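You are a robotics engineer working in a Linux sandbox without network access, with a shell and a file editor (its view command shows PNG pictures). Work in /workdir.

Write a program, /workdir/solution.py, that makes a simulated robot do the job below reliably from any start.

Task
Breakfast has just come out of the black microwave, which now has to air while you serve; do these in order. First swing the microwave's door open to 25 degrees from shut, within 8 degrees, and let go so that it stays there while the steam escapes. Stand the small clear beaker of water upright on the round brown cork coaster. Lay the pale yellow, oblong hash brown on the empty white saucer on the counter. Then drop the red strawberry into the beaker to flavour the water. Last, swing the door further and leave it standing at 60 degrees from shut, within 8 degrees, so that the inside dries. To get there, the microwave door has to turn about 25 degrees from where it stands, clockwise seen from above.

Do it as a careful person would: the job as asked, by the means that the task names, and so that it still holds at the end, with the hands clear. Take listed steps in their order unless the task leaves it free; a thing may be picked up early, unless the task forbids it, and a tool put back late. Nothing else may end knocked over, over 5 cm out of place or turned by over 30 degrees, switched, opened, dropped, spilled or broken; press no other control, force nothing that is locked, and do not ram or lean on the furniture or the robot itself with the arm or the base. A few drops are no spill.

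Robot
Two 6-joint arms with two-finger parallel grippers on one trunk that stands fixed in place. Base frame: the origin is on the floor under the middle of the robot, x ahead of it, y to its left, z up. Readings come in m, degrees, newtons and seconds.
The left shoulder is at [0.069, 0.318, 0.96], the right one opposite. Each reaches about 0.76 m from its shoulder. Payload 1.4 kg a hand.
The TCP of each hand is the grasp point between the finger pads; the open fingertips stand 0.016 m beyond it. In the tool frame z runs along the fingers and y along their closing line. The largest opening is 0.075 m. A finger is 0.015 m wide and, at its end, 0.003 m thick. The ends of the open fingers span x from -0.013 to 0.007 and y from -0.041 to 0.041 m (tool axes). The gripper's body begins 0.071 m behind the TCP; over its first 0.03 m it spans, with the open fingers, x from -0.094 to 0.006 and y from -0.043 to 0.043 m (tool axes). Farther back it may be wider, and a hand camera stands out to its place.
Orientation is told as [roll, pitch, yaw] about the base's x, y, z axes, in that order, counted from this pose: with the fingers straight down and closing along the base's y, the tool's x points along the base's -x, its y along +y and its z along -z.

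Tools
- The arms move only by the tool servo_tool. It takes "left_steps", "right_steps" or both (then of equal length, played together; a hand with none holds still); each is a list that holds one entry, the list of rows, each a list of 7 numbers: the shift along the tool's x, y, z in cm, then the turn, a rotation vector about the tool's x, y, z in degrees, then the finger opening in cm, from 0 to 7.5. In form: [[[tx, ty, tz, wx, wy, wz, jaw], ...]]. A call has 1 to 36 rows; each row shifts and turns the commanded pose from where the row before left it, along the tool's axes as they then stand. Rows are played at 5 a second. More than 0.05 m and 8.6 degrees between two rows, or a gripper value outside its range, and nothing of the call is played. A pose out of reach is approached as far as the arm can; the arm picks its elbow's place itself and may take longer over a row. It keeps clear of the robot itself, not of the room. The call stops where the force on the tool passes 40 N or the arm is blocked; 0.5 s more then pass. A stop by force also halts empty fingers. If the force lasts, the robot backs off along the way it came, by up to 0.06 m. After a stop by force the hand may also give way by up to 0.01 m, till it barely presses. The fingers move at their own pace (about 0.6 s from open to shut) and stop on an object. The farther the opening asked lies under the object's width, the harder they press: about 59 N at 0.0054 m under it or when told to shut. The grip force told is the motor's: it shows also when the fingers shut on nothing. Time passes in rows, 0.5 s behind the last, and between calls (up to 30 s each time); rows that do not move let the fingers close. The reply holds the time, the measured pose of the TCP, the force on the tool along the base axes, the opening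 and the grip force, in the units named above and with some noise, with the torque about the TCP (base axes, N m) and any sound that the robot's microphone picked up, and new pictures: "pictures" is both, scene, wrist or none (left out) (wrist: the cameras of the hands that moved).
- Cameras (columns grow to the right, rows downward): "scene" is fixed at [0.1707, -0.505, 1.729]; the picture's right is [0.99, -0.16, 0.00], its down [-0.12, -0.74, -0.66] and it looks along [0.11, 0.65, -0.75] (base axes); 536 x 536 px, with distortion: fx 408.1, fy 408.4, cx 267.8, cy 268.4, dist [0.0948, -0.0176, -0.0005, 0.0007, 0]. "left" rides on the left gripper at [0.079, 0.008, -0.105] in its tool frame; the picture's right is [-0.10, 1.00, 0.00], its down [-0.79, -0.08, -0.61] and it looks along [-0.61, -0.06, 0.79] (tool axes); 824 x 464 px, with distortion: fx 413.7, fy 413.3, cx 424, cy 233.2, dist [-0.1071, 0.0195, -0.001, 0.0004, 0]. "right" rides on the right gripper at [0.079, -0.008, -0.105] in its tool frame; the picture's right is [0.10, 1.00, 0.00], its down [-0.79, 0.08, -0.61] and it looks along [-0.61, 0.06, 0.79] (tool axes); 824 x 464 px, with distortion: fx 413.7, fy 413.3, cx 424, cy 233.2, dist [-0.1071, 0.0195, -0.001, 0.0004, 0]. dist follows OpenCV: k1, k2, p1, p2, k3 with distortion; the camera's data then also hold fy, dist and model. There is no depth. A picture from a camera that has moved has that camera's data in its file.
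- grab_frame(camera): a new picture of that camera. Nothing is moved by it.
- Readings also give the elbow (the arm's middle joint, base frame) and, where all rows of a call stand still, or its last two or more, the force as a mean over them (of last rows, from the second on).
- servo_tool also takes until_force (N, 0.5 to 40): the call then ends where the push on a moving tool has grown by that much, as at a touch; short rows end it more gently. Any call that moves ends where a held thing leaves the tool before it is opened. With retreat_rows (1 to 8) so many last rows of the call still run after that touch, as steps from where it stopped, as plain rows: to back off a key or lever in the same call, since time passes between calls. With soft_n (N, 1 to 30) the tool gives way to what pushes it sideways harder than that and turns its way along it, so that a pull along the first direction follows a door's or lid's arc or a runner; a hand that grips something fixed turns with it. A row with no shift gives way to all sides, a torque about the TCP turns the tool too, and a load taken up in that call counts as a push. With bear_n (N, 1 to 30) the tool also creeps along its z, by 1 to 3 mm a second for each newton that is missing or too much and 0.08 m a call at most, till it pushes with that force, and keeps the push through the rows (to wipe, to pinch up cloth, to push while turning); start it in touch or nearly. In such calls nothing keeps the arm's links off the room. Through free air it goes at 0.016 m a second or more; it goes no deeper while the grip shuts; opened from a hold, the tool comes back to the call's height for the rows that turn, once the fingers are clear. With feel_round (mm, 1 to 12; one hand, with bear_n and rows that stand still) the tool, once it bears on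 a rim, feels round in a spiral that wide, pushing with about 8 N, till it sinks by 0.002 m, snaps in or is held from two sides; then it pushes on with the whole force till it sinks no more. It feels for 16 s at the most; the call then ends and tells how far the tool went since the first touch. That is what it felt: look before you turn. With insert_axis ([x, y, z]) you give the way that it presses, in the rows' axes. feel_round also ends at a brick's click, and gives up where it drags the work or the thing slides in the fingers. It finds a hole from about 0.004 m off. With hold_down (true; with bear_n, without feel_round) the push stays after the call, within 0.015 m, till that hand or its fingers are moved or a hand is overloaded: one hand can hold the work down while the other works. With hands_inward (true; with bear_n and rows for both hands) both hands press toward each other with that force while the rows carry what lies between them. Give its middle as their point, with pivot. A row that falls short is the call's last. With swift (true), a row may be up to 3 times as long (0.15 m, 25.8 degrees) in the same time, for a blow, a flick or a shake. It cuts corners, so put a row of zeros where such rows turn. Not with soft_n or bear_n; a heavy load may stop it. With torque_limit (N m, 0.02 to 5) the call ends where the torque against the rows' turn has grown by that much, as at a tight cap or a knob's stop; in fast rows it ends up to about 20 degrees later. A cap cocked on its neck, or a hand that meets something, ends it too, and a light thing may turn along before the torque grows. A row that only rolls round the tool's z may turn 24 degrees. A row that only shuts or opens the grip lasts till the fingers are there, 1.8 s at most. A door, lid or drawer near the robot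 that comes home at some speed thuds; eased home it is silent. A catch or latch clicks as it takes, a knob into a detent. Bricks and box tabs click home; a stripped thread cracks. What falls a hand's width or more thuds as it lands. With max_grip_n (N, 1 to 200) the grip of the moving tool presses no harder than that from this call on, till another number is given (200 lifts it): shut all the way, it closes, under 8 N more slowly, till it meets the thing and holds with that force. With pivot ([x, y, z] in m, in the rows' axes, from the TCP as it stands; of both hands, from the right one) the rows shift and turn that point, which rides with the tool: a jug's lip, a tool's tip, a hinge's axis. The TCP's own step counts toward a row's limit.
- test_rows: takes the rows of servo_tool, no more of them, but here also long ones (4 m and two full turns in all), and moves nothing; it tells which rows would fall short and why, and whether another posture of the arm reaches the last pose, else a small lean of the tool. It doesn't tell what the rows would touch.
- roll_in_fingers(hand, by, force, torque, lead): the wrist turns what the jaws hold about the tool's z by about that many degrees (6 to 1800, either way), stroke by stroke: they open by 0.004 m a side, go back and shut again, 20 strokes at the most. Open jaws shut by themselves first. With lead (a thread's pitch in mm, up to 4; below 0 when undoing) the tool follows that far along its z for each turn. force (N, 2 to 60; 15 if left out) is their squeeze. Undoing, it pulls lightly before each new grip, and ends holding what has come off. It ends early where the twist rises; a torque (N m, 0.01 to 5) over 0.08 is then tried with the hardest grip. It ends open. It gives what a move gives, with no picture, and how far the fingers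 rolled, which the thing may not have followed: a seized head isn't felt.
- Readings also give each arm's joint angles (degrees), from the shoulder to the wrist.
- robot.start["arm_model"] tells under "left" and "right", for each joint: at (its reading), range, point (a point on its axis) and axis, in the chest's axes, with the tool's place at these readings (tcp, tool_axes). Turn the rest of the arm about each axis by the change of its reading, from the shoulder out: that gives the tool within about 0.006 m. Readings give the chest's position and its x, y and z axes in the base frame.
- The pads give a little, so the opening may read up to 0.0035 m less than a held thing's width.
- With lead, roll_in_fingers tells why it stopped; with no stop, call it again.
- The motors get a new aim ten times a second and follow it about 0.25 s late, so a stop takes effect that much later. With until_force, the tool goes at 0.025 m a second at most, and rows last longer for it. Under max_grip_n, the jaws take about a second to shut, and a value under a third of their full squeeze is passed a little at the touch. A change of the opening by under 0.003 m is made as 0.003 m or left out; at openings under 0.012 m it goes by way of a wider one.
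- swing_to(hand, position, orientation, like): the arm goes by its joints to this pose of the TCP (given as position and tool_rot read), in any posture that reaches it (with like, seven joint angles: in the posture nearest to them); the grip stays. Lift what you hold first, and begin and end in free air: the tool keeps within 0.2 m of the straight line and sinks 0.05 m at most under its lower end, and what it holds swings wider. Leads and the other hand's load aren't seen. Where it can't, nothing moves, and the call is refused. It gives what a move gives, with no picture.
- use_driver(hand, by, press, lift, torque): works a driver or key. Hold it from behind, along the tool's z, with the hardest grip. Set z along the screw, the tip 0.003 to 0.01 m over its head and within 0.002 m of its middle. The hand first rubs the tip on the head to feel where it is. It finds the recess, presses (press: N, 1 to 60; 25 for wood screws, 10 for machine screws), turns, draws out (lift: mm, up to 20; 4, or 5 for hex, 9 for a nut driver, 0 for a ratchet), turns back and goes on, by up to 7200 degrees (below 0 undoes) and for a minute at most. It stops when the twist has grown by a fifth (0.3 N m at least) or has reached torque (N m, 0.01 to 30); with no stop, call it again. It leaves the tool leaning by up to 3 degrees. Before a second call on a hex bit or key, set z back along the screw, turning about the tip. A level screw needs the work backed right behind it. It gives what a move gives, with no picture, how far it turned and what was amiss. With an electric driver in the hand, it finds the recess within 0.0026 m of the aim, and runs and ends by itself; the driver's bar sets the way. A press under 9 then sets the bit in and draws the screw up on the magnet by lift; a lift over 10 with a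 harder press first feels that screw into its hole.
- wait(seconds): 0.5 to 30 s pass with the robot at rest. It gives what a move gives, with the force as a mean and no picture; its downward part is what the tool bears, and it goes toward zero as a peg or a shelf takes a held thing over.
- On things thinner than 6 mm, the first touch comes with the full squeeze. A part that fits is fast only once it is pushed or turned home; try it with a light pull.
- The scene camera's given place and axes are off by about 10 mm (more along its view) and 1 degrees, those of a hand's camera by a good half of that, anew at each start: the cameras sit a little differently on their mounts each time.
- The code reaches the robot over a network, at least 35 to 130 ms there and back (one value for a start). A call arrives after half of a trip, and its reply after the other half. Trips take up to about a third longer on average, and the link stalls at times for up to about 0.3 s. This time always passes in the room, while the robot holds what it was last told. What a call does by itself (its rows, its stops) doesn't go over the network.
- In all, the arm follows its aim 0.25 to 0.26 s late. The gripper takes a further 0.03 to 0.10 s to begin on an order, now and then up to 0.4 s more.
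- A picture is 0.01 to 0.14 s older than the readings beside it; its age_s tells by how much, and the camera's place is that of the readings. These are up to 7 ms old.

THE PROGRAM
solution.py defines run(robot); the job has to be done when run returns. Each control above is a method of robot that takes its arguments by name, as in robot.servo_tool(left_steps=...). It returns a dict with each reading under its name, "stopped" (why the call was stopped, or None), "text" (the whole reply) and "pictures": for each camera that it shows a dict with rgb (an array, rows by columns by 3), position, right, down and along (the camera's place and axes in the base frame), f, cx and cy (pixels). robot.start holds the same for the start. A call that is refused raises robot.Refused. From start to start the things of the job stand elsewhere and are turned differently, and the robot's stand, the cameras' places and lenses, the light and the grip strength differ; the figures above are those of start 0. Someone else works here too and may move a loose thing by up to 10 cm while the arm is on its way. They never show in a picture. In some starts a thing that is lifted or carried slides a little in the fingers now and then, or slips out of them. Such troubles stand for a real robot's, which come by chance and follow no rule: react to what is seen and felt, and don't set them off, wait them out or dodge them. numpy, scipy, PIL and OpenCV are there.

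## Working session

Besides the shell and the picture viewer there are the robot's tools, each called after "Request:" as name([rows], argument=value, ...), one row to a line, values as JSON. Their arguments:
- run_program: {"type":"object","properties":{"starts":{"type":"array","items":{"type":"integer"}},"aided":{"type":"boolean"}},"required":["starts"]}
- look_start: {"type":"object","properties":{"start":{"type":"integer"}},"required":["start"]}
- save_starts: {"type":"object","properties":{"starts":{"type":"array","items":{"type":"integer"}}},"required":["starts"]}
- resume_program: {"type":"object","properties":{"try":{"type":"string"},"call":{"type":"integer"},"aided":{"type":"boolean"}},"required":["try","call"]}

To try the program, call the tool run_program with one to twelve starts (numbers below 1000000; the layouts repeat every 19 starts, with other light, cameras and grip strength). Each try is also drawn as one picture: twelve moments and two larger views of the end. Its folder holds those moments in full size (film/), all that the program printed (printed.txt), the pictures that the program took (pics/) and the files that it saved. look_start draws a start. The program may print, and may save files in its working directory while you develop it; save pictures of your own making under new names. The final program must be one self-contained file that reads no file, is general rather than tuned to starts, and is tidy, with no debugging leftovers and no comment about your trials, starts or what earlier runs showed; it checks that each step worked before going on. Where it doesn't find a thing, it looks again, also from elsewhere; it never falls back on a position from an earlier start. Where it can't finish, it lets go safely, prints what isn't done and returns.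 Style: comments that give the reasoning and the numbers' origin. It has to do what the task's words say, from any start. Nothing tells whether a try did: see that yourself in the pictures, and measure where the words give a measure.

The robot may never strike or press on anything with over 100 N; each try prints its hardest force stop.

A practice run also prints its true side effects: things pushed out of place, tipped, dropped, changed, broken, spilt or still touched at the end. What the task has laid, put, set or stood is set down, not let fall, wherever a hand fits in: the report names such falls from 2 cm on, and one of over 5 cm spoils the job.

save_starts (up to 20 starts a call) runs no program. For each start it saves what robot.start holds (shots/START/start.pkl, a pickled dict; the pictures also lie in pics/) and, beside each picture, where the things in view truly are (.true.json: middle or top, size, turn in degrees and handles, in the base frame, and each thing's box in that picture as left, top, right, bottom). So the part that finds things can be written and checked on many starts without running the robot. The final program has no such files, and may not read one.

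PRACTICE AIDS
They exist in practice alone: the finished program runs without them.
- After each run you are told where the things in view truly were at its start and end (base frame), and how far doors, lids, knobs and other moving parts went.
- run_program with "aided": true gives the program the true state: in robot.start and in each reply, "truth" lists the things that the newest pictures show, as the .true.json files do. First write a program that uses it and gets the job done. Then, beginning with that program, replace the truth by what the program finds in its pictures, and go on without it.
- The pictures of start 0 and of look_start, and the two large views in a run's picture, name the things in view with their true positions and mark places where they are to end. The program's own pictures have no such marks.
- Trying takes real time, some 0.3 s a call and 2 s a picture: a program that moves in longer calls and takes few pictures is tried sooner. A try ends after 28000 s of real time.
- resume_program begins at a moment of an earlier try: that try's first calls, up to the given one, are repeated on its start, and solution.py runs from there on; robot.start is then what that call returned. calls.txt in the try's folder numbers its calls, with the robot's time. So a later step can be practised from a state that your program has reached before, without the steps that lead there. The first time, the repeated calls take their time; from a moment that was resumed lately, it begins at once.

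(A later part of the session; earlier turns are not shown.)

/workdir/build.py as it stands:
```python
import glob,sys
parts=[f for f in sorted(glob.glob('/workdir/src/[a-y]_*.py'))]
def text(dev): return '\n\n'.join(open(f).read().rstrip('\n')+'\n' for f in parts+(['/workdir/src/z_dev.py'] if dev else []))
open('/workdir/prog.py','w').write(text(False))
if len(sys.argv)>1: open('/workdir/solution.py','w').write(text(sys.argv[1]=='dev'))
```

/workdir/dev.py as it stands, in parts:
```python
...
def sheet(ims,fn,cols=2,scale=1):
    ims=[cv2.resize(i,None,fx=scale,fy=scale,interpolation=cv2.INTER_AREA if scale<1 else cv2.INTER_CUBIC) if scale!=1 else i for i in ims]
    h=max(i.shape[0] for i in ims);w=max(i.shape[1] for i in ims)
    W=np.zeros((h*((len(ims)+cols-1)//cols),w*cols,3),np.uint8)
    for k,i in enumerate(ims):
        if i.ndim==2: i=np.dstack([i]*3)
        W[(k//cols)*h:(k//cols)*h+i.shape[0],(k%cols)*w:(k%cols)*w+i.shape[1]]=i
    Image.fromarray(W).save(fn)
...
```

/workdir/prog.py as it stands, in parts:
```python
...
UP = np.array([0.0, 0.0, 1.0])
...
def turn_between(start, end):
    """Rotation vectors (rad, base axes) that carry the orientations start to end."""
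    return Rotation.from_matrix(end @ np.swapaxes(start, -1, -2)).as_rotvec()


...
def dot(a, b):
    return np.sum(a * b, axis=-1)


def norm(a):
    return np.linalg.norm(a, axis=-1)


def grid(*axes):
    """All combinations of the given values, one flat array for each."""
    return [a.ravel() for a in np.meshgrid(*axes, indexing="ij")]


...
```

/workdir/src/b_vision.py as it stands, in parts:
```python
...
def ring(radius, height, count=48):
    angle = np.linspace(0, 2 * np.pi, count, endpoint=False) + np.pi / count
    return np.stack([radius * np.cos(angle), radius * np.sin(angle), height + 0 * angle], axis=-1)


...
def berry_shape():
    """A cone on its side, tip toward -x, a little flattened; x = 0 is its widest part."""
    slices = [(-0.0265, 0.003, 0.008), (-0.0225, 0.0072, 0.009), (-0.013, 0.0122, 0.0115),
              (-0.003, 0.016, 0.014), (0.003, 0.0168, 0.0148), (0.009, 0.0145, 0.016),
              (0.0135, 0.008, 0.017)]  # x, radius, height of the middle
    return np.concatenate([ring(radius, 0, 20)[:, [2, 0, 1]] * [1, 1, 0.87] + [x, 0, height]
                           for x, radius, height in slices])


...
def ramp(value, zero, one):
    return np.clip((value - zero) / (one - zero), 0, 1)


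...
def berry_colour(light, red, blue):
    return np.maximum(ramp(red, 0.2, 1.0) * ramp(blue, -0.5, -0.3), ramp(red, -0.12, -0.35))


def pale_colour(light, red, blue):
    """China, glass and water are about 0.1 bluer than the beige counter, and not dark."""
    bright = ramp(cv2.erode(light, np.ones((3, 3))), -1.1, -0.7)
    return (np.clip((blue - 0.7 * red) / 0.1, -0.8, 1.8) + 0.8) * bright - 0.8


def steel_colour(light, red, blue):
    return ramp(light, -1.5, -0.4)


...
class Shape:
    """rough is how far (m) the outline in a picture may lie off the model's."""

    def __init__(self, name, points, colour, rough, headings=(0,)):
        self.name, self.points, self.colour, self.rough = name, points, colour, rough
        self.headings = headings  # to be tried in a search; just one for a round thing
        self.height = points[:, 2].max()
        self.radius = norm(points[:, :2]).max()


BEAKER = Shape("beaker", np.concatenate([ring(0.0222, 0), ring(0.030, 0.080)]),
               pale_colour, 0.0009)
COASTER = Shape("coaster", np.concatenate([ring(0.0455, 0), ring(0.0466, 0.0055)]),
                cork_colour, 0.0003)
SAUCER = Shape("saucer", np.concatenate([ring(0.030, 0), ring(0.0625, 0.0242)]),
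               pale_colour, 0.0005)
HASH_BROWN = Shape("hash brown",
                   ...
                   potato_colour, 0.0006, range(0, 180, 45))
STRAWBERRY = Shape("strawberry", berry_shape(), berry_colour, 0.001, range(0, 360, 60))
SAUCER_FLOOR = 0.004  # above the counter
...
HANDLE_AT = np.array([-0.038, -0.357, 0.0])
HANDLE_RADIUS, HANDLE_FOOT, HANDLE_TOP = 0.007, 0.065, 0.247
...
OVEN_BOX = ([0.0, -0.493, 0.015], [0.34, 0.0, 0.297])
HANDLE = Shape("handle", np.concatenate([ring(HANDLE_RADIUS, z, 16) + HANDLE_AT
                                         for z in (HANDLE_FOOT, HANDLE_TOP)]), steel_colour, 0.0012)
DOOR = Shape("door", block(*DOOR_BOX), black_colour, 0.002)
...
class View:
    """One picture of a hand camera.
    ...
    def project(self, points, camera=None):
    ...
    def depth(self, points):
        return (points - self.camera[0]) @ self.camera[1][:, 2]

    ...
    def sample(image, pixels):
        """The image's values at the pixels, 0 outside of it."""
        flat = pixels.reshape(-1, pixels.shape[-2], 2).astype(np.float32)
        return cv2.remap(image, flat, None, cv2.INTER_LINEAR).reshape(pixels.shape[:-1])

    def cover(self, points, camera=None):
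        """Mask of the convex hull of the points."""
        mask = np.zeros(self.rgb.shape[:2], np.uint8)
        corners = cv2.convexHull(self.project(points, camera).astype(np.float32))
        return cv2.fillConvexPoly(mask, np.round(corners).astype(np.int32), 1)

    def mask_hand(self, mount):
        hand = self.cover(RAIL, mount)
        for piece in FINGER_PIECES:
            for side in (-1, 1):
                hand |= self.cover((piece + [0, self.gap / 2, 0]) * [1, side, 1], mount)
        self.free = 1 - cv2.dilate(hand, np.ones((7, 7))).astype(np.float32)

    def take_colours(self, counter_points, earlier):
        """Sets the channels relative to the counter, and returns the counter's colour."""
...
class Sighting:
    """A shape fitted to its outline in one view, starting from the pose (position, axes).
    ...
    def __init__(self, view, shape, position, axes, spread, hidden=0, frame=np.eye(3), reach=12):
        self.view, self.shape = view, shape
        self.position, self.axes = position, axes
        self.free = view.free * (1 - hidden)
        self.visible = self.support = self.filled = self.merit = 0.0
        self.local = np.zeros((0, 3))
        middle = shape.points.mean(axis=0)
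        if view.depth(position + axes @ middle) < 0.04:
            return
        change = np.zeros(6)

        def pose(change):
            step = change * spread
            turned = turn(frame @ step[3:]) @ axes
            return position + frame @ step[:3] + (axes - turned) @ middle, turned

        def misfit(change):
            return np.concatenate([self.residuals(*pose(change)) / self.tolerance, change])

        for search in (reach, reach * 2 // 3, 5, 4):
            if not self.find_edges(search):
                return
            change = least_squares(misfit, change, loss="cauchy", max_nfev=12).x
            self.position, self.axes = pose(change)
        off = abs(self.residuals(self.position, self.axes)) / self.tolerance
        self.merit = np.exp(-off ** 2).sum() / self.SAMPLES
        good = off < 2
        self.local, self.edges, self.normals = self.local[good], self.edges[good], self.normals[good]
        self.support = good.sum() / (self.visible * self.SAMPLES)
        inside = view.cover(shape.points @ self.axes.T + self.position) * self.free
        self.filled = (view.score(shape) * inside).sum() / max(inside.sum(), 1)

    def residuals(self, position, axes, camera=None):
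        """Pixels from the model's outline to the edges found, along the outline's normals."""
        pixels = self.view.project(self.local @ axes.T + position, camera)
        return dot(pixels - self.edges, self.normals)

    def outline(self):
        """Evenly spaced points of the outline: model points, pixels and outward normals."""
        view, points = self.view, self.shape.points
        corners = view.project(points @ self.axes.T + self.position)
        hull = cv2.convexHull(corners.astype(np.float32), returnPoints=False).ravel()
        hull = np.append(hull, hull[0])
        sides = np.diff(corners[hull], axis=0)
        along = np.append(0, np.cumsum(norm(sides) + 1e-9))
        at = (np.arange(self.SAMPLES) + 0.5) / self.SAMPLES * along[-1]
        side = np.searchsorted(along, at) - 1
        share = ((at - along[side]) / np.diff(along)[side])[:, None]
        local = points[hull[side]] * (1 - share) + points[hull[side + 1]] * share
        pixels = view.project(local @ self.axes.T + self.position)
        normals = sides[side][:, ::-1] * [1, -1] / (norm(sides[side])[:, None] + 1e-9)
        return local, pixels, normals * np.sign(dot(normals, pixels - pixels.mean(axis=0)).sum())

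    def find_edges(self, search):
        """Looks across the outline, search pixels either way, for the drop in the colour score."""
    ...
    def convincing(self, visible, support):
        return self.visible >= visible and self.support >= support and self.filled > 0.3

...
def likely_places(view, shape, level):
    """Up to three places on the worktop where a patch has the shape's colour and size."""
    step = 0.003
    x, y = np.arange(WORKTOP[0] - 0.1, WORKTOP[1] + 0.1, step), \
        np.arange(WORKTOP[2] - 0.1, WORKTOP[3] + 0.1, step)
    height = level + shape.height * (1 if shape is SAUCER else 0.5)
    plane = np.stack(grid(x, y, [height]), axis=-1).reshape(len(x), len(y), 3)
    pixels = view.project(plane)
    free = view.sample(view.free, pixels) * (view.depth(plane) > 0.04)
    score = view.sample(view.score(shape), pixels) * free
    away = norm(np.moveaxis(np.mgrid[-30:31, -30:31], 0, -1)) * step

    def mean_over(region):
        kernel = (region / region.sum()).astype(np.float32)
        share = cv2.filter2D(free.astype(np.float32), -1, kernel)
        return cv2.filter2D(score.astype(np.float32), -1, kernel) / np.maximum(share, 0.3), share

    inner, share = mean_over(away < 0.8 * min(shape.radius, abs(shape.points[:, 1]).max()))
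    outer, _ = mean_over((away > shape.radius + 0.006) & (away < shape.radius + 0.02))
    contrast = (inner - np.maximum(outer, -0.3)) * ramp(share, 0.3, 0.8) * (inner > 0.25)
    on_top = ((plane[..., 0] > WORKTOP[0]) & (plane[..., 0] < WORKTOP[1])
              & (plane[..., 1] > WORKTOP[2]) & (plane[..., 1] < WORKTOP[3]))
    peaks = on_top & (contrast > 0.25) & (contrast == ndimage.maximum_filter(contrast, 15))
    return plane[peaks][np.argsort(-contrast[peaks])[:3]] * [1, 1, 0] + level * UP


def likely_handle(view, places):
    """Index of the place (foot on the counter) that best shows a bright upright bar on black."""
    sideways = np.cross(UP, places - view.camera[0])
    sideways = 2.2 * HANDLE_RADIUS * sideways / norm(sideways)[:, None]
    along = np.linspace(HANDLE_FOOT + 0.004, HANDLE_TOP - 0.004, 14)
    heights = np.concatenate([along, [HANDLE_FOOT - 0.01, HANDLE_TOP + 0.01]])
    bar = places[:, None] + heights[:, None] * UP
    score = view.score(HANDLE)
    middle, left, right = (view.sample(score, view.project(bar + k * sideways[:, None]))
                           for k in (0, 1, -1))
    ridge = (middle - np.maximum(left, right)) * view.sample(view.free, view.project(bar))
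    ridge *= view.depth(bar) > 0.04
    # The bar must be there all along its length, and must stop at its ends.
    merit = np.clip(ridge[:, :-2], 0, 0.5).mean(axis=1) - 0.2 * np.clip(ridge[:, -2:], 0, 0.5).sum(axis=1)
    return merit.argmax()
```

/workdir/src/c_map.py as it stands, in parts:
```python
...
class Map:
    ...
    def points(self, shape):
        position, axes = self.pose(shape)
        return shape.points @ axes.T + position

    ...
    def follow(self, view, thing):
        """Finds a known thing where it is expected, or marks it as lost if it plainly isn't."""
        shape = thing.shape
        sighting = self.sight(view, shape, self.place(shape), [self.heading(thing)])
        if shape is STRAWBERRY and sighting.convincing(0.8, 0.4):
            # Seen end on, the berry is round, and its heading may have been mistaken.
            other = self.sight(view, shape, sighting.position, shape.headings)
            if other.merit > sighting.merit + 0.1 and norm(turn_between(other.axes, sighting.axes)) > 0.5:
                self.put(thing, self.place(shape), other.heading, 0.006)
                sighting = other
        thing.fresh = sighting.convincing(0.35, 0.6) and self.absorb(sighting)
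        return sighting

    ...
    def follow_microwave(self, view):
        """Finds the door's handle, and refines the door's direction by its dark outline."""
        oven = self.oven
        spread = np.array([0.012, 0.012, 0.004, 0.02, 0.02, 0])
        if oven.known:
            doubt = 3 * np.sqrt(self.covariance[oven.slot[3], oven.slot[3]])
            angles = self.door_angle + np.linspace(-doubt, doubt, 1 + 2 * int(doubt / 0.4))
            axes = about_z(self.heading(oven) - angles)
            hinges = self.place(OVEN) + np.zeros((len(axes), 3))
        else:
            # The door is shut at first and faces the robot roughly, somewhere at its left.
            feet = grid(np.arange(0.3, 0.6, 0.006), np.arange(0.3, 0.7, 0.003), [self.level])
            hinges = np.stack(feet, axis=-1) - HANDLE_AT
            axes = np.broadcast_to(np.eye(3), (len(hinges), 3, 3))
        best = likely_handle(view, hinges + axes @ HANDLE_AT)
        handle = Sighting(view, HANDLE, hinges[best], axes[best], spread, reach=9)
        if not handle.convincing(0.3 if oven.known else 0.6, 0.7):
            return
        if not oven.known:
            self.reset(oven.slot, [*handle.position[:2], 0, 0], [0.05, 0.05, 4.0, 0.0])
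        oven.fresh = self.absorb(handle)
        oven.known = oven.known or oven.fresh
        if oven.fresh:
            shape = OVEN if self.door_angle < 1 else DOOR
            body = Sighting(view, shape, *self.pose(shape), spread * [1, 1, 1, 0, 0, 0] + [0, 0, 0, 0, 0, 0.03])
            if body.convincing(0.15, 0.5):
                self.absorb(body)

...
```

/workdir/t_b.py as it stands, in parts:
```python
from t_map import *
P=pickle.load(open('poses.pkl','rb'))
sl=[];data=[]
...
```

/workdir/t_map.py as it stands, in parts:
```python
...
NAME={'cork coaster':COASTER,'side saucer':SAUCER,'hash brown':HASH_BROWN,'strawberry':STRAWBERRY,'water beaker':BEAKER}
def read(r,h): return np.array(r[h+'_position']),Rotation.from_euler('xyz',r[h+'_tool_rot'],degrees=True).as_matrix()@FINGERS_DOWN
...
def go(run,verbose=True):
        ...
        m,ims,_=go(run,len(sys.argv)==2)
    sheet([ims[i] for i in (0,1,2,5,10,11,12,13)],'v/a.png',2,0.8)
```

```bash
cd /workdir && python - <<'EOF'
p='/workdir/src/b_vision.py';s=open(p).read()
def rep(a,b):
    global s
    assert s.count(a)==1,a
    s=s.replace(a,b)
rep('''    slices = [(-0.0265, 0.003, 0.008), (-0.0225, 0.0072, 0.009), (-0.013, 0.0122, 0.0115),
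              (-0.003, 0.016, 0.014), (0.003, 0.0168, 0.0148), (0.009, 0.0145, 0.016),
              (0.0135, 0.008, 0.017)]  # x, radius, height of the middle
    return np.concatenate([ring(radius, 0, 20)[:, [2, 0, 1]] * [1, 1, 0.87] + [x, 0, height]''',
'''    slices = [(-0.0235, 0.003, 0.0075), (-0.0215, 0.0055, 0.008), (-0.013, 0.0114, 0.0115),
              (-0.004, 0.0153, 0.015), (0.003, 0.0162, 0.0155), (0.009, 0.0145, 0.015),
              (0.0135, 0.0073, 0.014)]  # x, radius, height of the middle
    return np.concatenate([ring(radius, 0, 20)[:, [2, 0, 1]] * [1, 1, 0.94] + [x, 0, height]''')
rep('''    return np.maximum(ramp(red, 0.2, 1.0) * ramp(blue, -0.5, -0.3), ramp(red, -0.12, -0.35))
''','''    """Deep red or leaf green; the closing fills the neutral seam between the two."""
    score = np.maximum(ramp(red, 0.2, 1.0) * ramp(blue, -0.6, -0.35), ramp(red, -0.1, -0.35))
    return cv2.morphologyEx(score, cv2.MORPH_CLOSE, cv2.getStructuringElement(cv2.MORPH_ELLIPSE, (7, 7)))
''')
rep('''    bright = ramp(cv2.erode(light, np.ones((3, 3))), -1.1, -0.7)
    return (np.clip((blue - 0.7 * red) / 0.1, -0.8, 1.8) + 0.8) * bright - 0.8
''','''    pale = blue - 0.7 * red - 0.25 * np.clip(light, -0.5, 0.15)  # shade is warmer, by this slope
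    bright = ramp(cv2.erode(light, np.ones((3, 3))), -1.1, -0.7)
    return (np.clip(pale / 0.12, -0.6, 1.8) + 0.6) * bright - 0.6
''')
rep('berry_colour, 0.001,','berry_colour, 0.0006,')
rep('''    merit = np.clip(ridge[:, :-2], 0, 0.5).mean(axis=1) - 0.2 * np.clip(ridge[:, -2:], 0, 0.5).sum(axis=1)
    return merit.argmax()''','''    ridge = np.clip(ridge, 0, 0.5)
    merit = ridge[:, :-2].mean(axis=1) - 0.2 * ridge[:, -2:].sum(axis=1)
    # Its distance shows at the door's foot: black above, the bright counter before it.
    foot = np.stack(grid([0, 1], np.linspace(-0.37, -0.05, 9), [0]), axis=-1)
    foot = foot * [-0.025, 1, 0] + (1 - foot[:, :1]) * 0.03 * UP
    pixels = view.project(hinges[:, None] + foot @ np.swapaxes(axes, 1, 2))
    black = (view.sample(view.score(DOOR), pixels) - 0.5) * view.sample(view.free, pixels)
    return (merit * (1 + black[:, :9].mean(axis=1) - black[:, 9:].mean(axis=1))).argmax()''')
rep('''def likely_handle(view, places):
    """Index of the place (foot on the counter) that best shows a bright upright bar on black."""
''','''def likely_door(view, hinges, axes):
    """Index of the door pose that best shows the handle, a bright upright bar on black."""
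    places = hinges + axes @ HANDLE_AT
''')
open(p,'w').write(s)
p='/workdir/src/c_map.py';s=open(p).read()
rep('likely_handle(view, hinges + axes @ HANDLE_AT)','likely_door(view, hinges, axes)')
rep('''            if other.merit > sighting.merit + 0.1 and norm(turn_between(other.axes, sighting.axes)) > 0.5:
''','''            turned = norm(turn_between(other.axes, self.pose(shape)[1])) > 0.5
            if turned and other.merit > sighting.merit + 0.06:
''')
open(p,'w').write(s)
EOF
python build.py && python t_map.py 002_start2 003_start0 003_start7 003_start13 003_start10 | grep -v tips;  python t_map.py 003_start13 | head -22
```

```text
002_start2 level 0.8470 oven [ 0.5396  0.8405 -5.125   0.    ] [0.479, 0.818, 1.0]
   cork coaster True [-1.6 -2. ] yaw 0 true -119
   side saucer True [-2.9 -2. ] yaw 0 true -90
   hash brown True [-3.  -1.3] yaw 89 true -90
   strawberry True [-2.4 -7.5] yaw -63 true -58
   water beaker True [-2.2 -2.5] yaw 0 true 65
003_start0 level 0.8497 oven [ 0.4849  0.8099 -1.9092  0.    ] [0.479, 0.818, 1.0]
   cork coaster True [-0.4 -0.1] yaw 0 true -176
   side saucer True [0.2 4. ] yaw 0 true -88
   hash brown True [-1.3  0. ] yaw 2 true 3
   strawberry True [0.6 0.9] yaw 37 true 39
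   water beaker True [-0.7  0.8] yaw 0 true -106
003_start7 level 0.8492 oven [ 0.478   0.8164 -0.506   0.    ] [0.479, 0.818, 1.0]
   cork coaster True [-0.9  1.6] yaw 0 true -179
   side saucer True [-1.1  2.1] yaw 0 true -108
   hash brown True [-0.8  0.3] yaw 84 true 85
   strawberry True [2.2 2.7] yaw 32 true 34
   water beaker True [1.  0.4] yaw 0 true 78
003_start13 level 0.8496 oven [0.5615 0.8537 0.1741 0.    ] [0.479, 0.818, 1.0]
   cork coaster True [ 1.3 -0.1] yaw 0 true 103
   side saucer True [-0.3  0.4] yaw 0 true -10
   hash brown True [0.  1.6] yaw 90 true -90
   strawberry True [ 4.5 -3.3] yaw -28 true -26
   water beaker True [2.6 2.1] yaw 0 true 164
003_start10 level 0.8477 oven [ 0.4799  0.8166 -0.7281  0.    ] [0.479, 0.818, 1.0]
   cork coaster True [0.1 0.6] yaw 0 true -101
   side saucer True [-0.2  2.4] yaw 0 true 95
   hash brown True [-1.2  0.4] yaw 97 true -84
   strawberry True [-6.4  2.4] yaw 147 true 154
   water beaker True [-1.2  0.1] yaw 0 true -153
left tips [[294.0, 191.0, 536.0, 168.0], [294.0, 191.0, 536.0, 168.0], [294.0, 191.0, 535.0, 168.0], [294.0, 191.0, 536.0, 168.0]] 1
right tips [[320.0, 170.0, 572.0, 192.0], [320.0, 170.0, 572.0, 192.0], [320.0, 170.0, 572.0, 192.0], [320.0, 170.0, 571.0, 192.0]] 0
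l 0.8s coas v0.9 s1.00 f1.0 x1| sauc v0.9 s0.93 f0.7 x1| stra v1.0 s1.00 f0.9 x0| beak v1.0 s0.78 f0.6 x1|
l 0.6s coas v1.0 s1.00 f1.0 x3| sauc v0.9 s1.00 f0.6 x3| stra v1.0 s1.00 f0.9 x0| beak v0.5 s0.86 f0.8 x1| hash v1.0 s1.00 f0.9 x8|
l 0.8s coas v1.0 s1.00 f1.0 x1| stra v1.0 s1.00 f1.0 x2| hash v1.0 s0.89 f1.0 x16|
l 0.5s coas v0.9 s1.00 f1.0 x2| sauc v1.0 s0.95 f0.6 x9| stra v1.0 s1.00 f1.0 x0| beak v0.7 s0.81 f0.6 x19|
l 0.8s coas v1.0 s1.00 f1.0 x1| stra v1.0 s1.00 f0.9 x1| beak v1.0 s0.66 f0.7 x12| hash v1.0 s0.84 f1.0 x23|
l 0.3s beak v0.8 s0.75 f0.6 x2|
l 0.4s coas v1.0 s1.00 f1.0 x1| sauc v0.9 s0.98 f0.6 x1| hash v0.8 s0.78 f1.0 x11| stra v1.0 s1.00 f1.0 x0|
l 0.7s coas v0.6 s1.00 f1.0 x1| stra v1.0 s1.00 f1.0 x1| hash v1.0 s1.00 f1.0 x3|
l 0.4s sauc v0.7 s0.96 f0.7 x2| hash v0.7 s1.00 f1.0 x0| stra v1.0 s1.00 f0.9 x1|
l 0.4s coas v1.0 s1.00 f1.0 x2| sauc v0.9 s1.00 f0.6 x0| hash v1.0 s1.00 f0.9 x4| stra v1.0 s1.00 f0.9 x0| beak v0.5 s0.90 f0.7 x5|
l 0.5s sauc v1.0 s0.98 f0.8 x1| hash v1.0 s1.00 f0.9 x1| stra v1.0 s1.00 f1.0 x0| beak v1.0 s0.81 f0.5 x22| hand v1.0 s0.97 f0.9 x0|
r 0.5s coas v0.8 s1.00 f1.0 x4| sauc v0.8 s0.92 f0.6 x7|
r 0.4s coas v0.8 s1.00 f1.0 x1| sauc v0.5 s1.00 f0.7 x0| hash v1.0 s1.00 f0.9 x2| stra v1.0 s1.00 f0.9 x0|
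r 0.4s coas v0.8 s1.00 f1.0 x0| sauc v0.7 s0.98 f1.0 x1| stra v1.0 s1.00 f0.9 x0|
r 0.5s coas v1.0 s1.00 f1.0 x1| hash v1.0 s1.00 f0.9 x0| stra v1.0 s1.00 f0.9 x0|
r 0.4s coas v0.5 s1.00 f1.0 x1| sauc v0.6 s0.86 f0.9 x1| hash v0.9 s1.00 f0.9 x2| stra v1.0 s1.00 f0.9 x0|
r 0.2s coas v1.0 s1.00 f1.0 x1| sauc v0.8 s0.69 f0.6 x1| hash v0.5 s1.00 f0.9 x0| beak v1.0 s0.78 f0.7 x0|
r 0.3s coas v0.5 s1.00 f1.0 x1| hash v1.0 s1.00 f0.9 x0| stra v1.0 s1.00 f0.9 x0| beak v1.0 s0.98 f0.8 x7|
r 0.3s coas v0.9 s1.00 f1.0 x1| sauc v0.8 s0.92 f0.7 x1| beak v1.0 s0.66 f0.6 x2|
003_start13 level 0.8496 oven [0.5615 0.8537 0.1741 0.    ] [0.479, 0.818, 1.0]
```

```bash
cd /workdir && python - <<'EOF' | grep -v tips
from t_map import *
m,ims,vs=go('003_start13',False)
sheet([ims[i] for i in (0,2,3,4,5,10,12,13)],'v/a.png',2,0.8)
EOF
```

```text
003_start13 level 0.8496 oven [0.5615 0.8537 0.1741 0.    ] [0.479, 0.818, 1.0]
   cork coaster True [ 1.3 -0.1] yaw 0 true 103
   side saucer True [-0.3  0.4] yaw 0 true -10
   hash brown True [0.  1.6] yaw 90 true -90
   strawberry True [ 4.5 -3.3] yaw -28 true -26
   water beaker True [2.6 2.1] yaw 0 true 164
```

View /workdir/v/a.png

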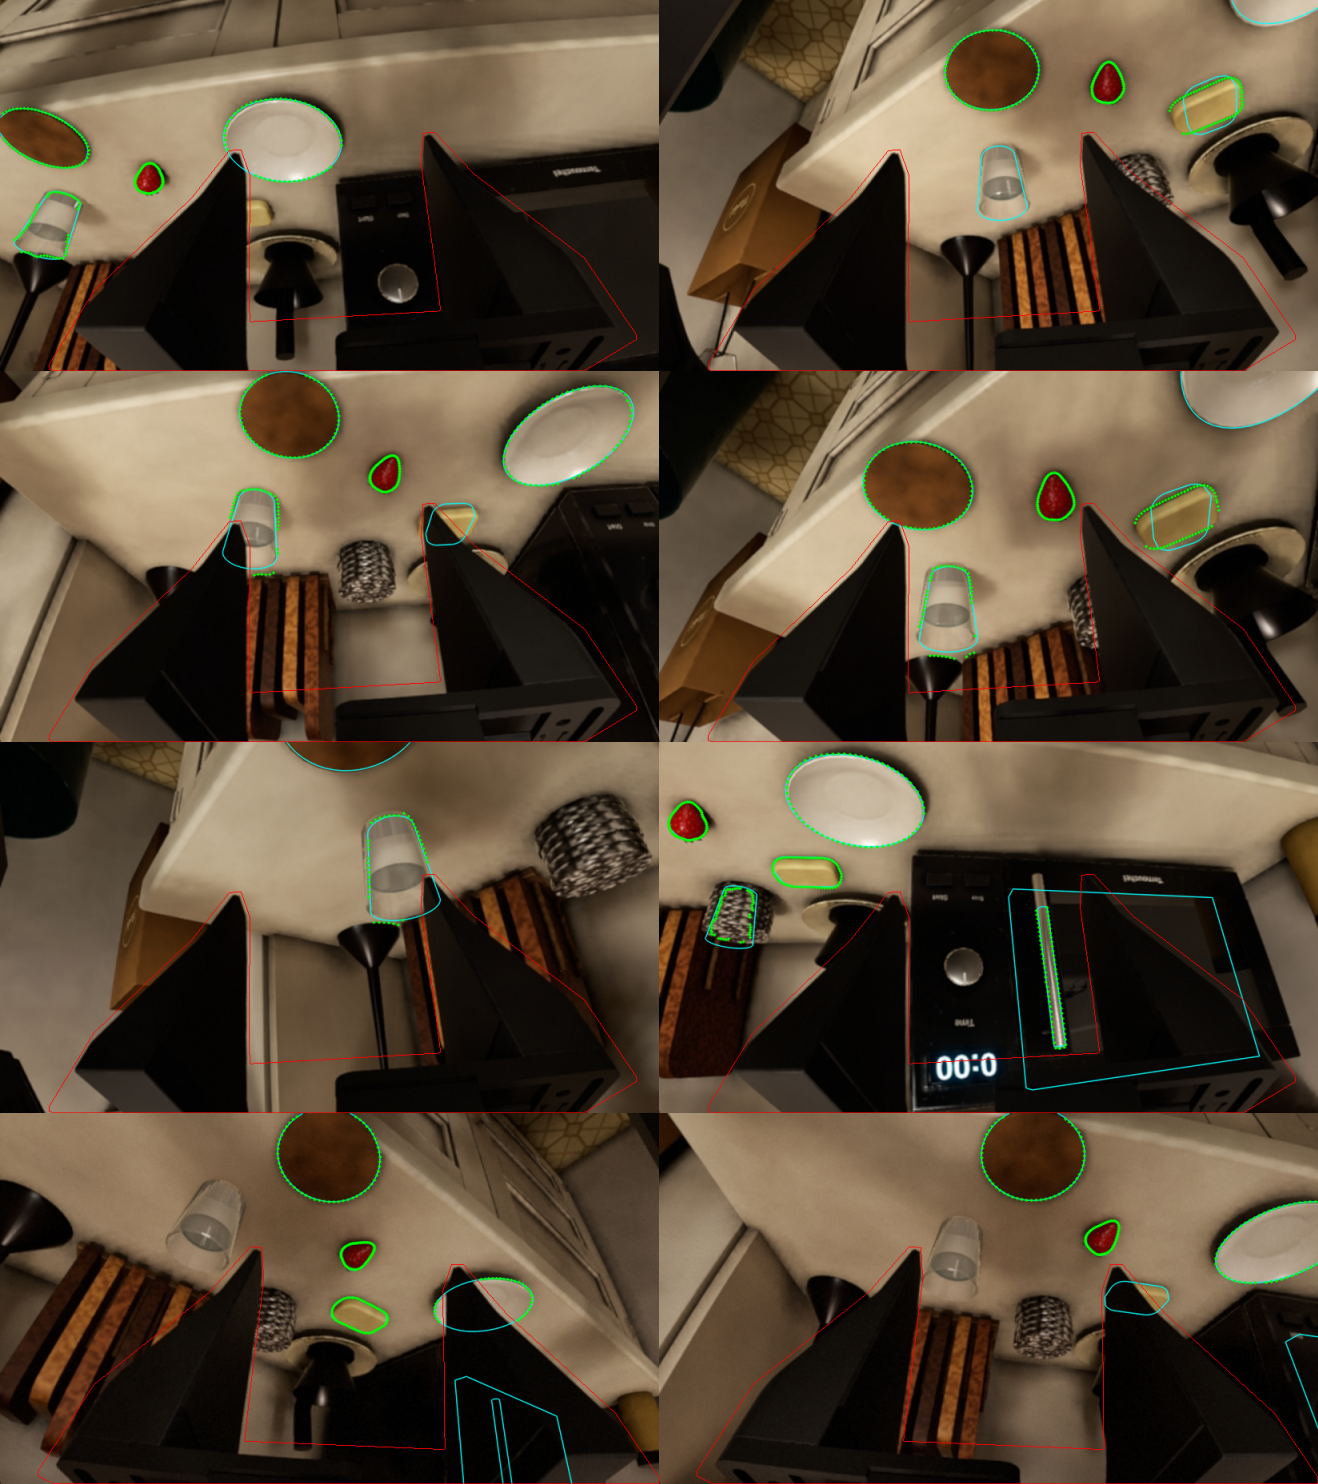

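```bash
cd /workdir && python - <<'EOF'
p='/workdir/src/b_vision.py';s=open(p).read()
def rep(a,b):
    global s
    assert s.count(a)==1,a
    s=s.replace(a,b)
rep('''            return np.concatenate([self.residuals(*pose(change)) / self.tolerance, change])
''','''            off = self.residuals(*pose(change)) / self.tolerance
            return np.concatenate([np.sign(off) * np.sqrt(np.log1p(off ** 2)), change])  # Cauchy's loss
''')
rep('least_squares(misfit, change, loss="cauchy", max_nfev=12)','least_squares(misfit, change, max_nfev=12)')
open(p,'w').write(s)
EOF
python build.py; cat > t_sc.py <<'EOF'
from t_map import *
P=pickle.load(open('poses.pkl','rb'));out=[]
for k,fs in P.items():
    best=[]
    for f in fs:
        if f['sd'][:3].max()>.01: continue
        v=View(f['c'],.075);v.camera=(f['cam'][1],f['cam'][0]);v.mask_hand((f['tm'],f['Rm']))
        x,y=grid(np.arange(.32,.48,.006),np.arange(-.25,.75,.006));C=np.c_[x,y,.85+0*x]
        for n in NAME: C=C[norm((C-f['T'][n]['centre'])[:,:2])>NAME[n].radius+.012]
        v.take_colours(C,0);c=np.array([*f['T']['water beaker']['centre'][:2],.85])
        u=v.project(BEAKER.points+c)
        if v.sample(v.free,u).mean()>.95: best.append((v.depth(c),v,c))
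    if not best: continue
    d,v,c=min(best,key=lambda b:b[0]);u=v.project(c+.045*UP)
    cut=lambda a:cv2.resize(cv2.getRectSubPix(a,(170,190),(float(u[0]),float(u[1]))),(255,285))
    im=v.picture['rgb'].copy()
    for z in (.04,.05): 
        for p in v.project(ring(.0222+.0078*z/.08,z,12)+c): cv2.circle(im,tuple((p*16).astype(int)),10,(255,0,0) if z==.04 else (0,0,255),-1,cv2.LINE_AA,4)
    out+=[cut(im),cut(np.clip(100+80*v.score(BEAKER),0,255).astype('uint8'))]
sheet(out,'v/a.png',6,.9)
EOF
python t_sc.py;python t_map.py 002_start2 003_start0 003_start7 003_start13 003_start10 | grep oven
```

```text
002_start2 level 0.8467 oven [ 0.4793  0.8115 -1.1194  0.    ] [0.479, 0.818, 1.0]
003_start0 level 0.8479 oven [ 0.4786  0.8162 -0.8141  0.    ] [0.479, 0.818, 1.0]
003_start7 level 0.8486 oven [ 0.475   0.8159 -0.5566  0.    ] [0.479, 0.818, 1.0]
003_start13 level 0.8464 oven [0.5059 0.8317 0.2923 0.    ] [0.479, 0.818, 1.0]
003_start10 level 0.8483 oven [ 0.4782  0.8165 -0.6147  0.    ] [0.479, 0.818, 1.0]
```

View /workdir/v/a.png

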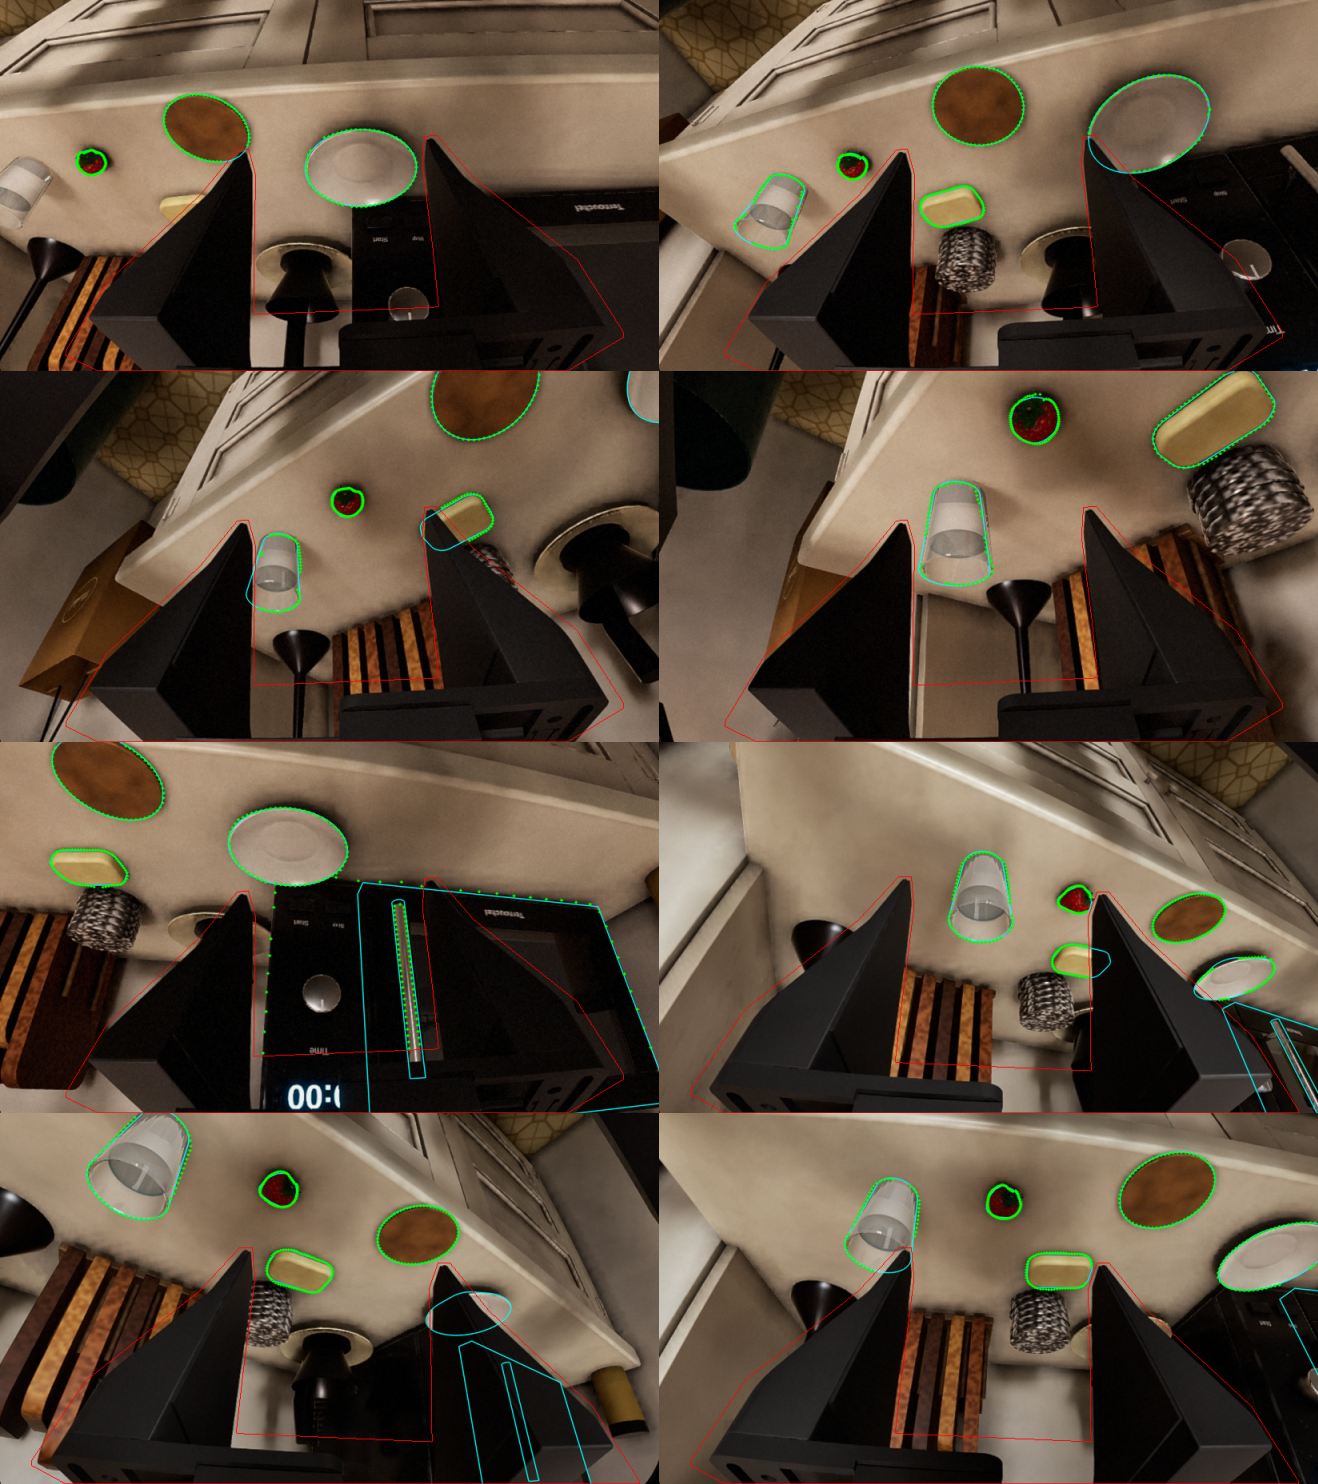

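```bash
cd /workdir && python t_sc.py && sed -i "s#    sheet(\[ims\[i\] for i in (0,1,2,5,10,11,12,13)\],'v/a.png',2,0.8)#    sheet([ims[i] for i in (0,1,2,5,10,11,12,13)],'v/m.png',2,0.8)#" t_map.py
```

```text
(no output)
```

View /workdir/v/a.png

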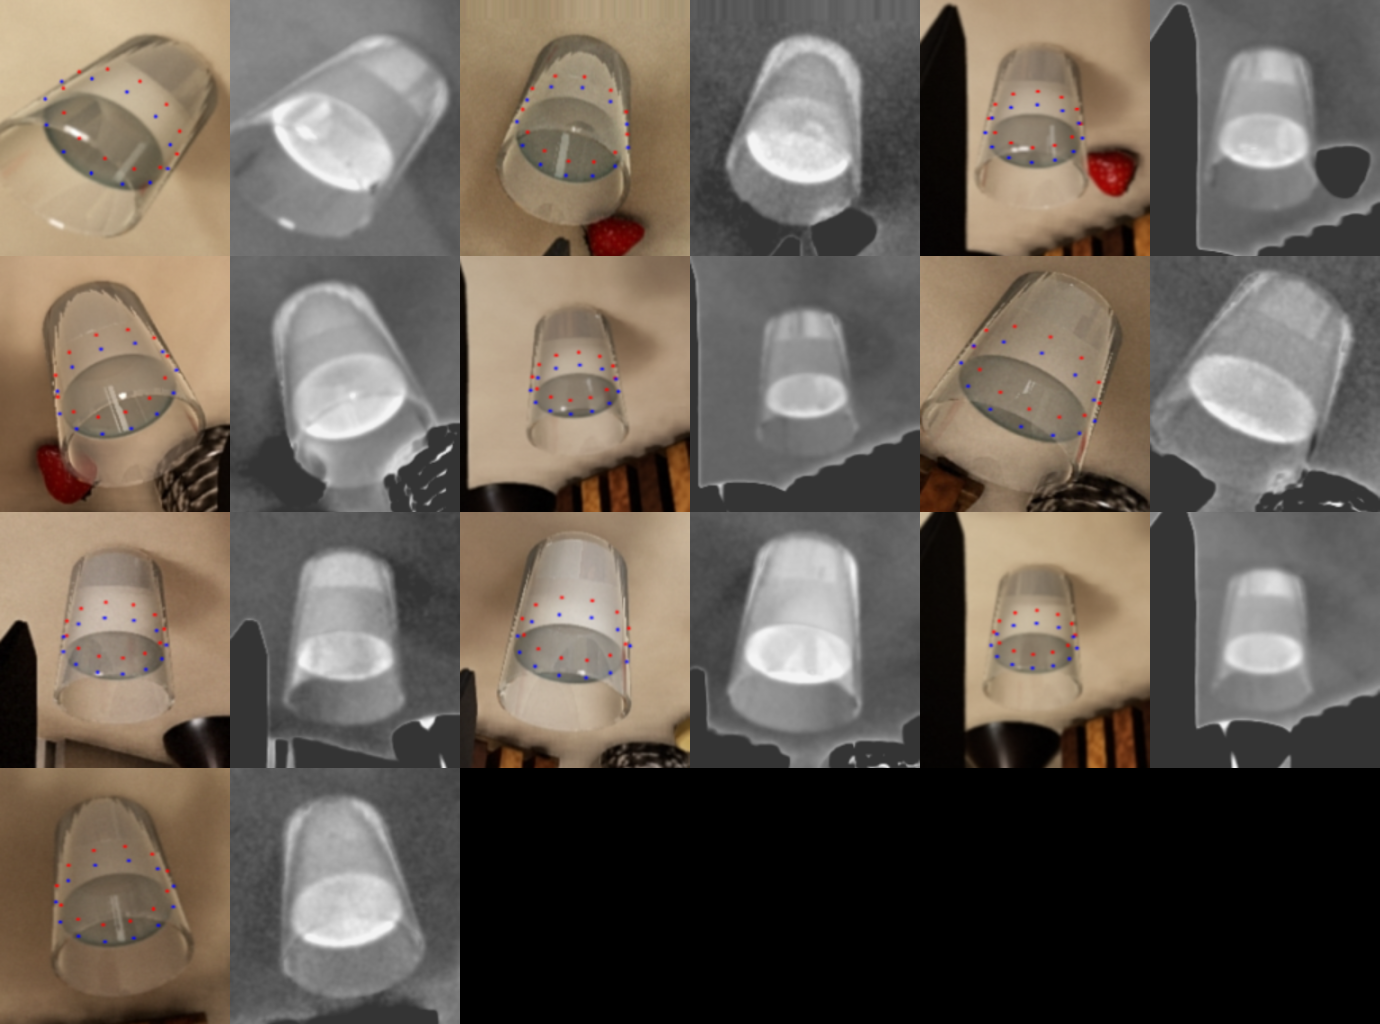

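```bash
cd /workdir && cat > t_b.py <<'EOF'
from t_map import *
P=pickle.load(open('poses.pkl','rb'))
data=[]
def water(l,r,b):
    pale=b-.7*r-.25*np.clip(l,-.5,.15);return (np.clip(pale/.12,-.6,2.2)+.6)*ramp(cv2.erode(l,np.ones((3,3))),-1.3,-.9)-.6
for k,fs in P.items():
    for f in fs:
        if f['sd'][:3].max()>.01: continue
        v=View(f['c'],.075);v.camera=(f['cam'][1],f['cam'][0]);v.mask_hand((f['tm'],f['Rm']))
        x,y=grid(np.arange(.32,.48,.006),np.arange(-.25,.75,.006));C=np.c_[x,y,.85+0*x]
        for n in NAME: C=C[norm((C-f['T'][n]['centre'])[:,:2])>NAME[n].radius+.012]
        v.take_colours(C,0);data.append((v,f['T']))
def fit(shape,p0,where,colour,rough,vis=.8):
  p=np.array(p0)
  for it in range(4):
    sh=Shape('b',shape(p),colour,rough);ss=[];n=0
    for v,T in data:
        s=Sighting(v,sh,where(T),np.eye(3),np.array([.0007,.0007,.0005,.001,.001,0]),reach=9);n+=s.visible>vis
        if s.visible>vis and s.support>.5: s.find_edges(6);ss.append(s)
    def res(p):
        pts=shape(p);o=[]
        for s in ss:
            uv=s.view.project(pts@s.axes.T+s.position);o.append(((uv@s.normals.T).max(0)-dot(s.edges,s.normals))*s.view.depth(s.position)/413*1000)
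        return np.concatenate(o)
    sol=least_squares(res,p,loss='cauchy',f_scale=.7,x_scale=.001);p=sol.x
  print(len(ss),n,'mad mm %.2f'%np.median(abs(sol.fun)),p,'supp',np.percentile([s.support for s in ss],[5,50]),'fill',np.percentile([s.filled for s in ss],[5,50]),'off',np.std([s.position-where(T) for s in ss for v,T in data if v is s.view],0))
B=lambda T:np.array([*T['water beaker']['centre'][:2],.85])
fit(lambda p:ring(p[0],p[1]),[.024,.053],B,water,.0006)
fit(lambda p:np.r_[ring(p[0],0),ring(p[1],p[2])],[.022,.025,.053],B,water,.0009)
fit(lambda p:np.concatenate([ring(p[0],z,16)+HANDLE_AT for z in p[1:]]),[.007,.066,.24],lambda T:np.array([*T['microwave door']['pivot'][:2],.85]),steel_colour,.0012,.5)
EOF
python t_b.py
```

```text
54 55 mad mm 0.28 [0.0254 0.0542] supp [0.7766 0.9577] fill [0.9064 1.2775] off [0.0006 0.0007 0.0004]
55 55 mad mm 0.92 [0.0231 0.0267 0.0539] supp [0.6781 0.8281] fill [0.6219 0.934 ] off [0.0006 0.0006 0.0004]
16 16 mad mm 0.77 [0.0049 0.0662 0.1796] supp [0.9462 0.9531] fill [0.712  0.7965] off [0.0014 0.0011 0.0001]
```

```bash
cd /workdir && python - <<'EOF'
p='/workdir/src/b_vision.py';s=open(p).read()
def rep(a,b):
    global s
    assert s.count(a)==1,a
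    s=s.replace(a,b)
a=s.index('def pale_colour');b=s.index('def steel_colour')
s=s[:a]+'''def china_colour(light, red, blue, typical=0.085):
    """China is bluer than the beige counter by the typical amount, and it isn't dark."""
    pale = blue - 0.7 * red - 0.25 * np.clip(light, -0.5, 0.15)  # shade is warmer, by this slope
    bright = ramp(cv2.erode(light, np.ones((3, 3))), -1.2, -0.8)
    return (np.clip(pale / typical, -0.6, 1.8) + 0.6) * bright - 0.6


def water_colour(light, red, blue):
    return china_colour(light, red, blue, typical=0.14)


'''+s[b:]
rep('''    """rough is how far (m) the outline in a picture may lie off the model's."""

    def __init__(self, name, points, colour, rough, headings=(0,)):
        self.name, self.points, self.colour, self.rough = name, points, colour, rough
''','''    """rough is how far (m) the outline in a picture may lie off the model's.

    seen is the part that gives this outline, where it isn't the whole body.
    """

    def __init__(self, name, points, colour, rough, headings=(0,), seen=None):
        self.name, self.points, self.colour, self.rough = name, points, colour, rough
        self.seen = points if seen is None else seen
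''')
rep('''BEAKER = Shape("beaker", np.concatenate([ring(0.0222, 0), ring(0.030, 0.080)]),
               pale_colour, 0.0009)''','''# The clear wall hardly shows, but the water's surface is a sharp disc.
BEAKER = Shape("beaker", np.concatenate([ring(0.023, 0), ring(0.030, 0.080)]),
               water_colour, 0.0005, seen=ring(0.0254, 0.0542))''')
rep('''ring(0.0625, 0.0242)]),
               pale_colour''','''ring(0.0625, 0.0242)]),
               china_colour''')
rep('''HANDLE = Shape("handle", np.concatenate([ring(HANDLE_RADIUS, z, 16) + HANDLE_AT
                                         for z in (HANDLE_FOOT, HANDLE_TOP)]), steel_colour, 0.0012)''',
'''# The bar's flanks mirror the black door, so it looks 0.002 thinner on each side.
HANDLE = Shape("handle", np.concatenate([ring(HANDLE_RADIUS - 0.002, z, 16) + HANDLE_AT
                                         for z in (HANDLE_FOOT, HANDLE_TOP)]), steel_colour, 0.001)''')
rep('middle = shape.points.mean(axis=0)','middle = shape.seen.mean(axis=0)')
rep('view.cover(shape.points @ self.axes.T','view.cover(shape.seen @ self.axes.T')
rep('view, points = self.view, self.shape.points','view, points = self.view, self.shape.seen')
rep('self.filled > 0.3','self.filled > 0.4')
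rep('''    height = level + shape.height * (1 if shape is SAUCER else 0.5)
''','''    radii = norm(shape.seen[:, :2])
    height = level + shape.seen[radii > 0.98 * radii.max(), 2].mean()  # where it is widest
''')
rep('''0.8 * min(shape.radius, abs(shape.points[:, 1]).max()))''','''0.8 * shape.seen[:, 1].max())''')
rep('''(away > shape.radius + 0.006) & (away < shape.radius + 0.02))''','''(away > radii.max() + 0.005) & (away < radii.max() + 0.018))''')
rep('''    height = level + shape.seen[radii > 0.98 * radii.max(), 2].mean()''','''    height = level + shape.seen[shape.seen[:, 1] > 0.98 * shape.seen[:, 1].max(), 2].mean()''')
open(p,'w').write(s)
EOF
python build.py && python t_map.py 002_start2 003_start0 003_start7 003_start13 003_start10 | grep -v tips | awk '/level/{print ""; printf "%s",$0;next}{printf " |%s %s %s %s",$2,$4,$5,$6}';  python t_map.py 003_start13 | sed -n 3,22p | sed 's/ v[01].[0-9] s[01].[0-9]* f[01].[0-9]//g'
```

```text
002_start2 level 0.8472 oven [ 0.4801  0.8105 -1.4029  0.    ] [0.479, 0.818, 1.0] |coaster [-2.8 -1.4] yaw |saucer [-3.7 -1.5] yaw |brown [-4.4 -0.8] yaw |True -6.9] yaw -63 |beaker [-0.2 -1.6] yaw
003_start0 level 0.8494 oven [ 0.479   0.8095 -1.4088  0.    ] [0.479, 0.818, 1.0] |coaster [-1.2 1. ] |saucer [-2.5 2.1] yaw |brown [-2.7 1. ] |True 3.9] yaw 37 |beaker [-0.1 1.5] yaw
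003_start7 level 0.8486 oven [ 0.4741  0.8152 -0.3663  0.    ] [0.479, 0.818, 1.0] |coaster [-1.7 1.1] yaw |saucer [-2.5 1. ] |brown [-2.3 0.1] yaw |True 3.] yaw 32 |beaker [0.6 1.6] yaw
003_start13 level 0.8461 oven [ 0.4728  0.8147 -0.6146  0.    ] [0.479, 0.818, 1.0] |coaster [0.3 0.6] yaw |saucer [-2.1 1. ] |brown [-1.6 2. ] |True 3.2 -2.6] yaw |beaker [3.2 1.3] yaw
003_start10 level 0.8484 oven [ 0.4774  0.8142 -0.6103  0.    ] [0.479, 0.818, 1.0] |coaster [0.1 1.2] yaw |saucer [-0.6 2.2] yaw |brown [-1.3 1. ] |True 2.8] yaw 150 |beaker [0.8 0.7] yawl 0.8s coas x1| sauc x0| stra x0| beak x0|
l 0.7s coas x2| sauc x2| stra x0| beak x1| hash x0|
l 0.5s coas x1| hash x3| stra x1| beak x3|
l 0.4s coas x1| sauc x1| hash x0| stra x0| beak x1|
l 0.5s coas x0| hash x0| stra x1| beak x1|
l 0.4s beak x1|
l 0.4s coas x1| sauc x0| hash x1| stra x0| beak x0|
l 0.4s coas x1| hash x5| stra x1| beak x2|
l 0.5s sauc x0| hash x0| stra x1|
l 0.4s coas x1| sauc x0| hash x1| stra x0| beak x0|
l 0.6s sauc x1| hash x0| stra x0| hand x0| micr x2|
r 0.4s coas x4| sauc x4| beak x1|
r 0.3s coas x2| sauc x0| hash x1| stra x2| beak x1|
r 0.4s coas x0| sauc x1| stra x0| beak x0|
r 0.4s coas x1| hash x1| stra x0| beak x0|
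r 0.4s coas x1| sauc x1| hash x1| stra x0| beak x0|
r 0.2s coas x1| sauc x0| hash x0| beak x1|
r 0.3s coas x1| hash x0| stra x0| beak x0|
r 0.4s coas x1| sauc x1| beak x0|
003_start13 level 0.8461 oven [ 0.4728  0.8147 -0.6146  0.    ] [0.479, 0.818, 1.0]
```

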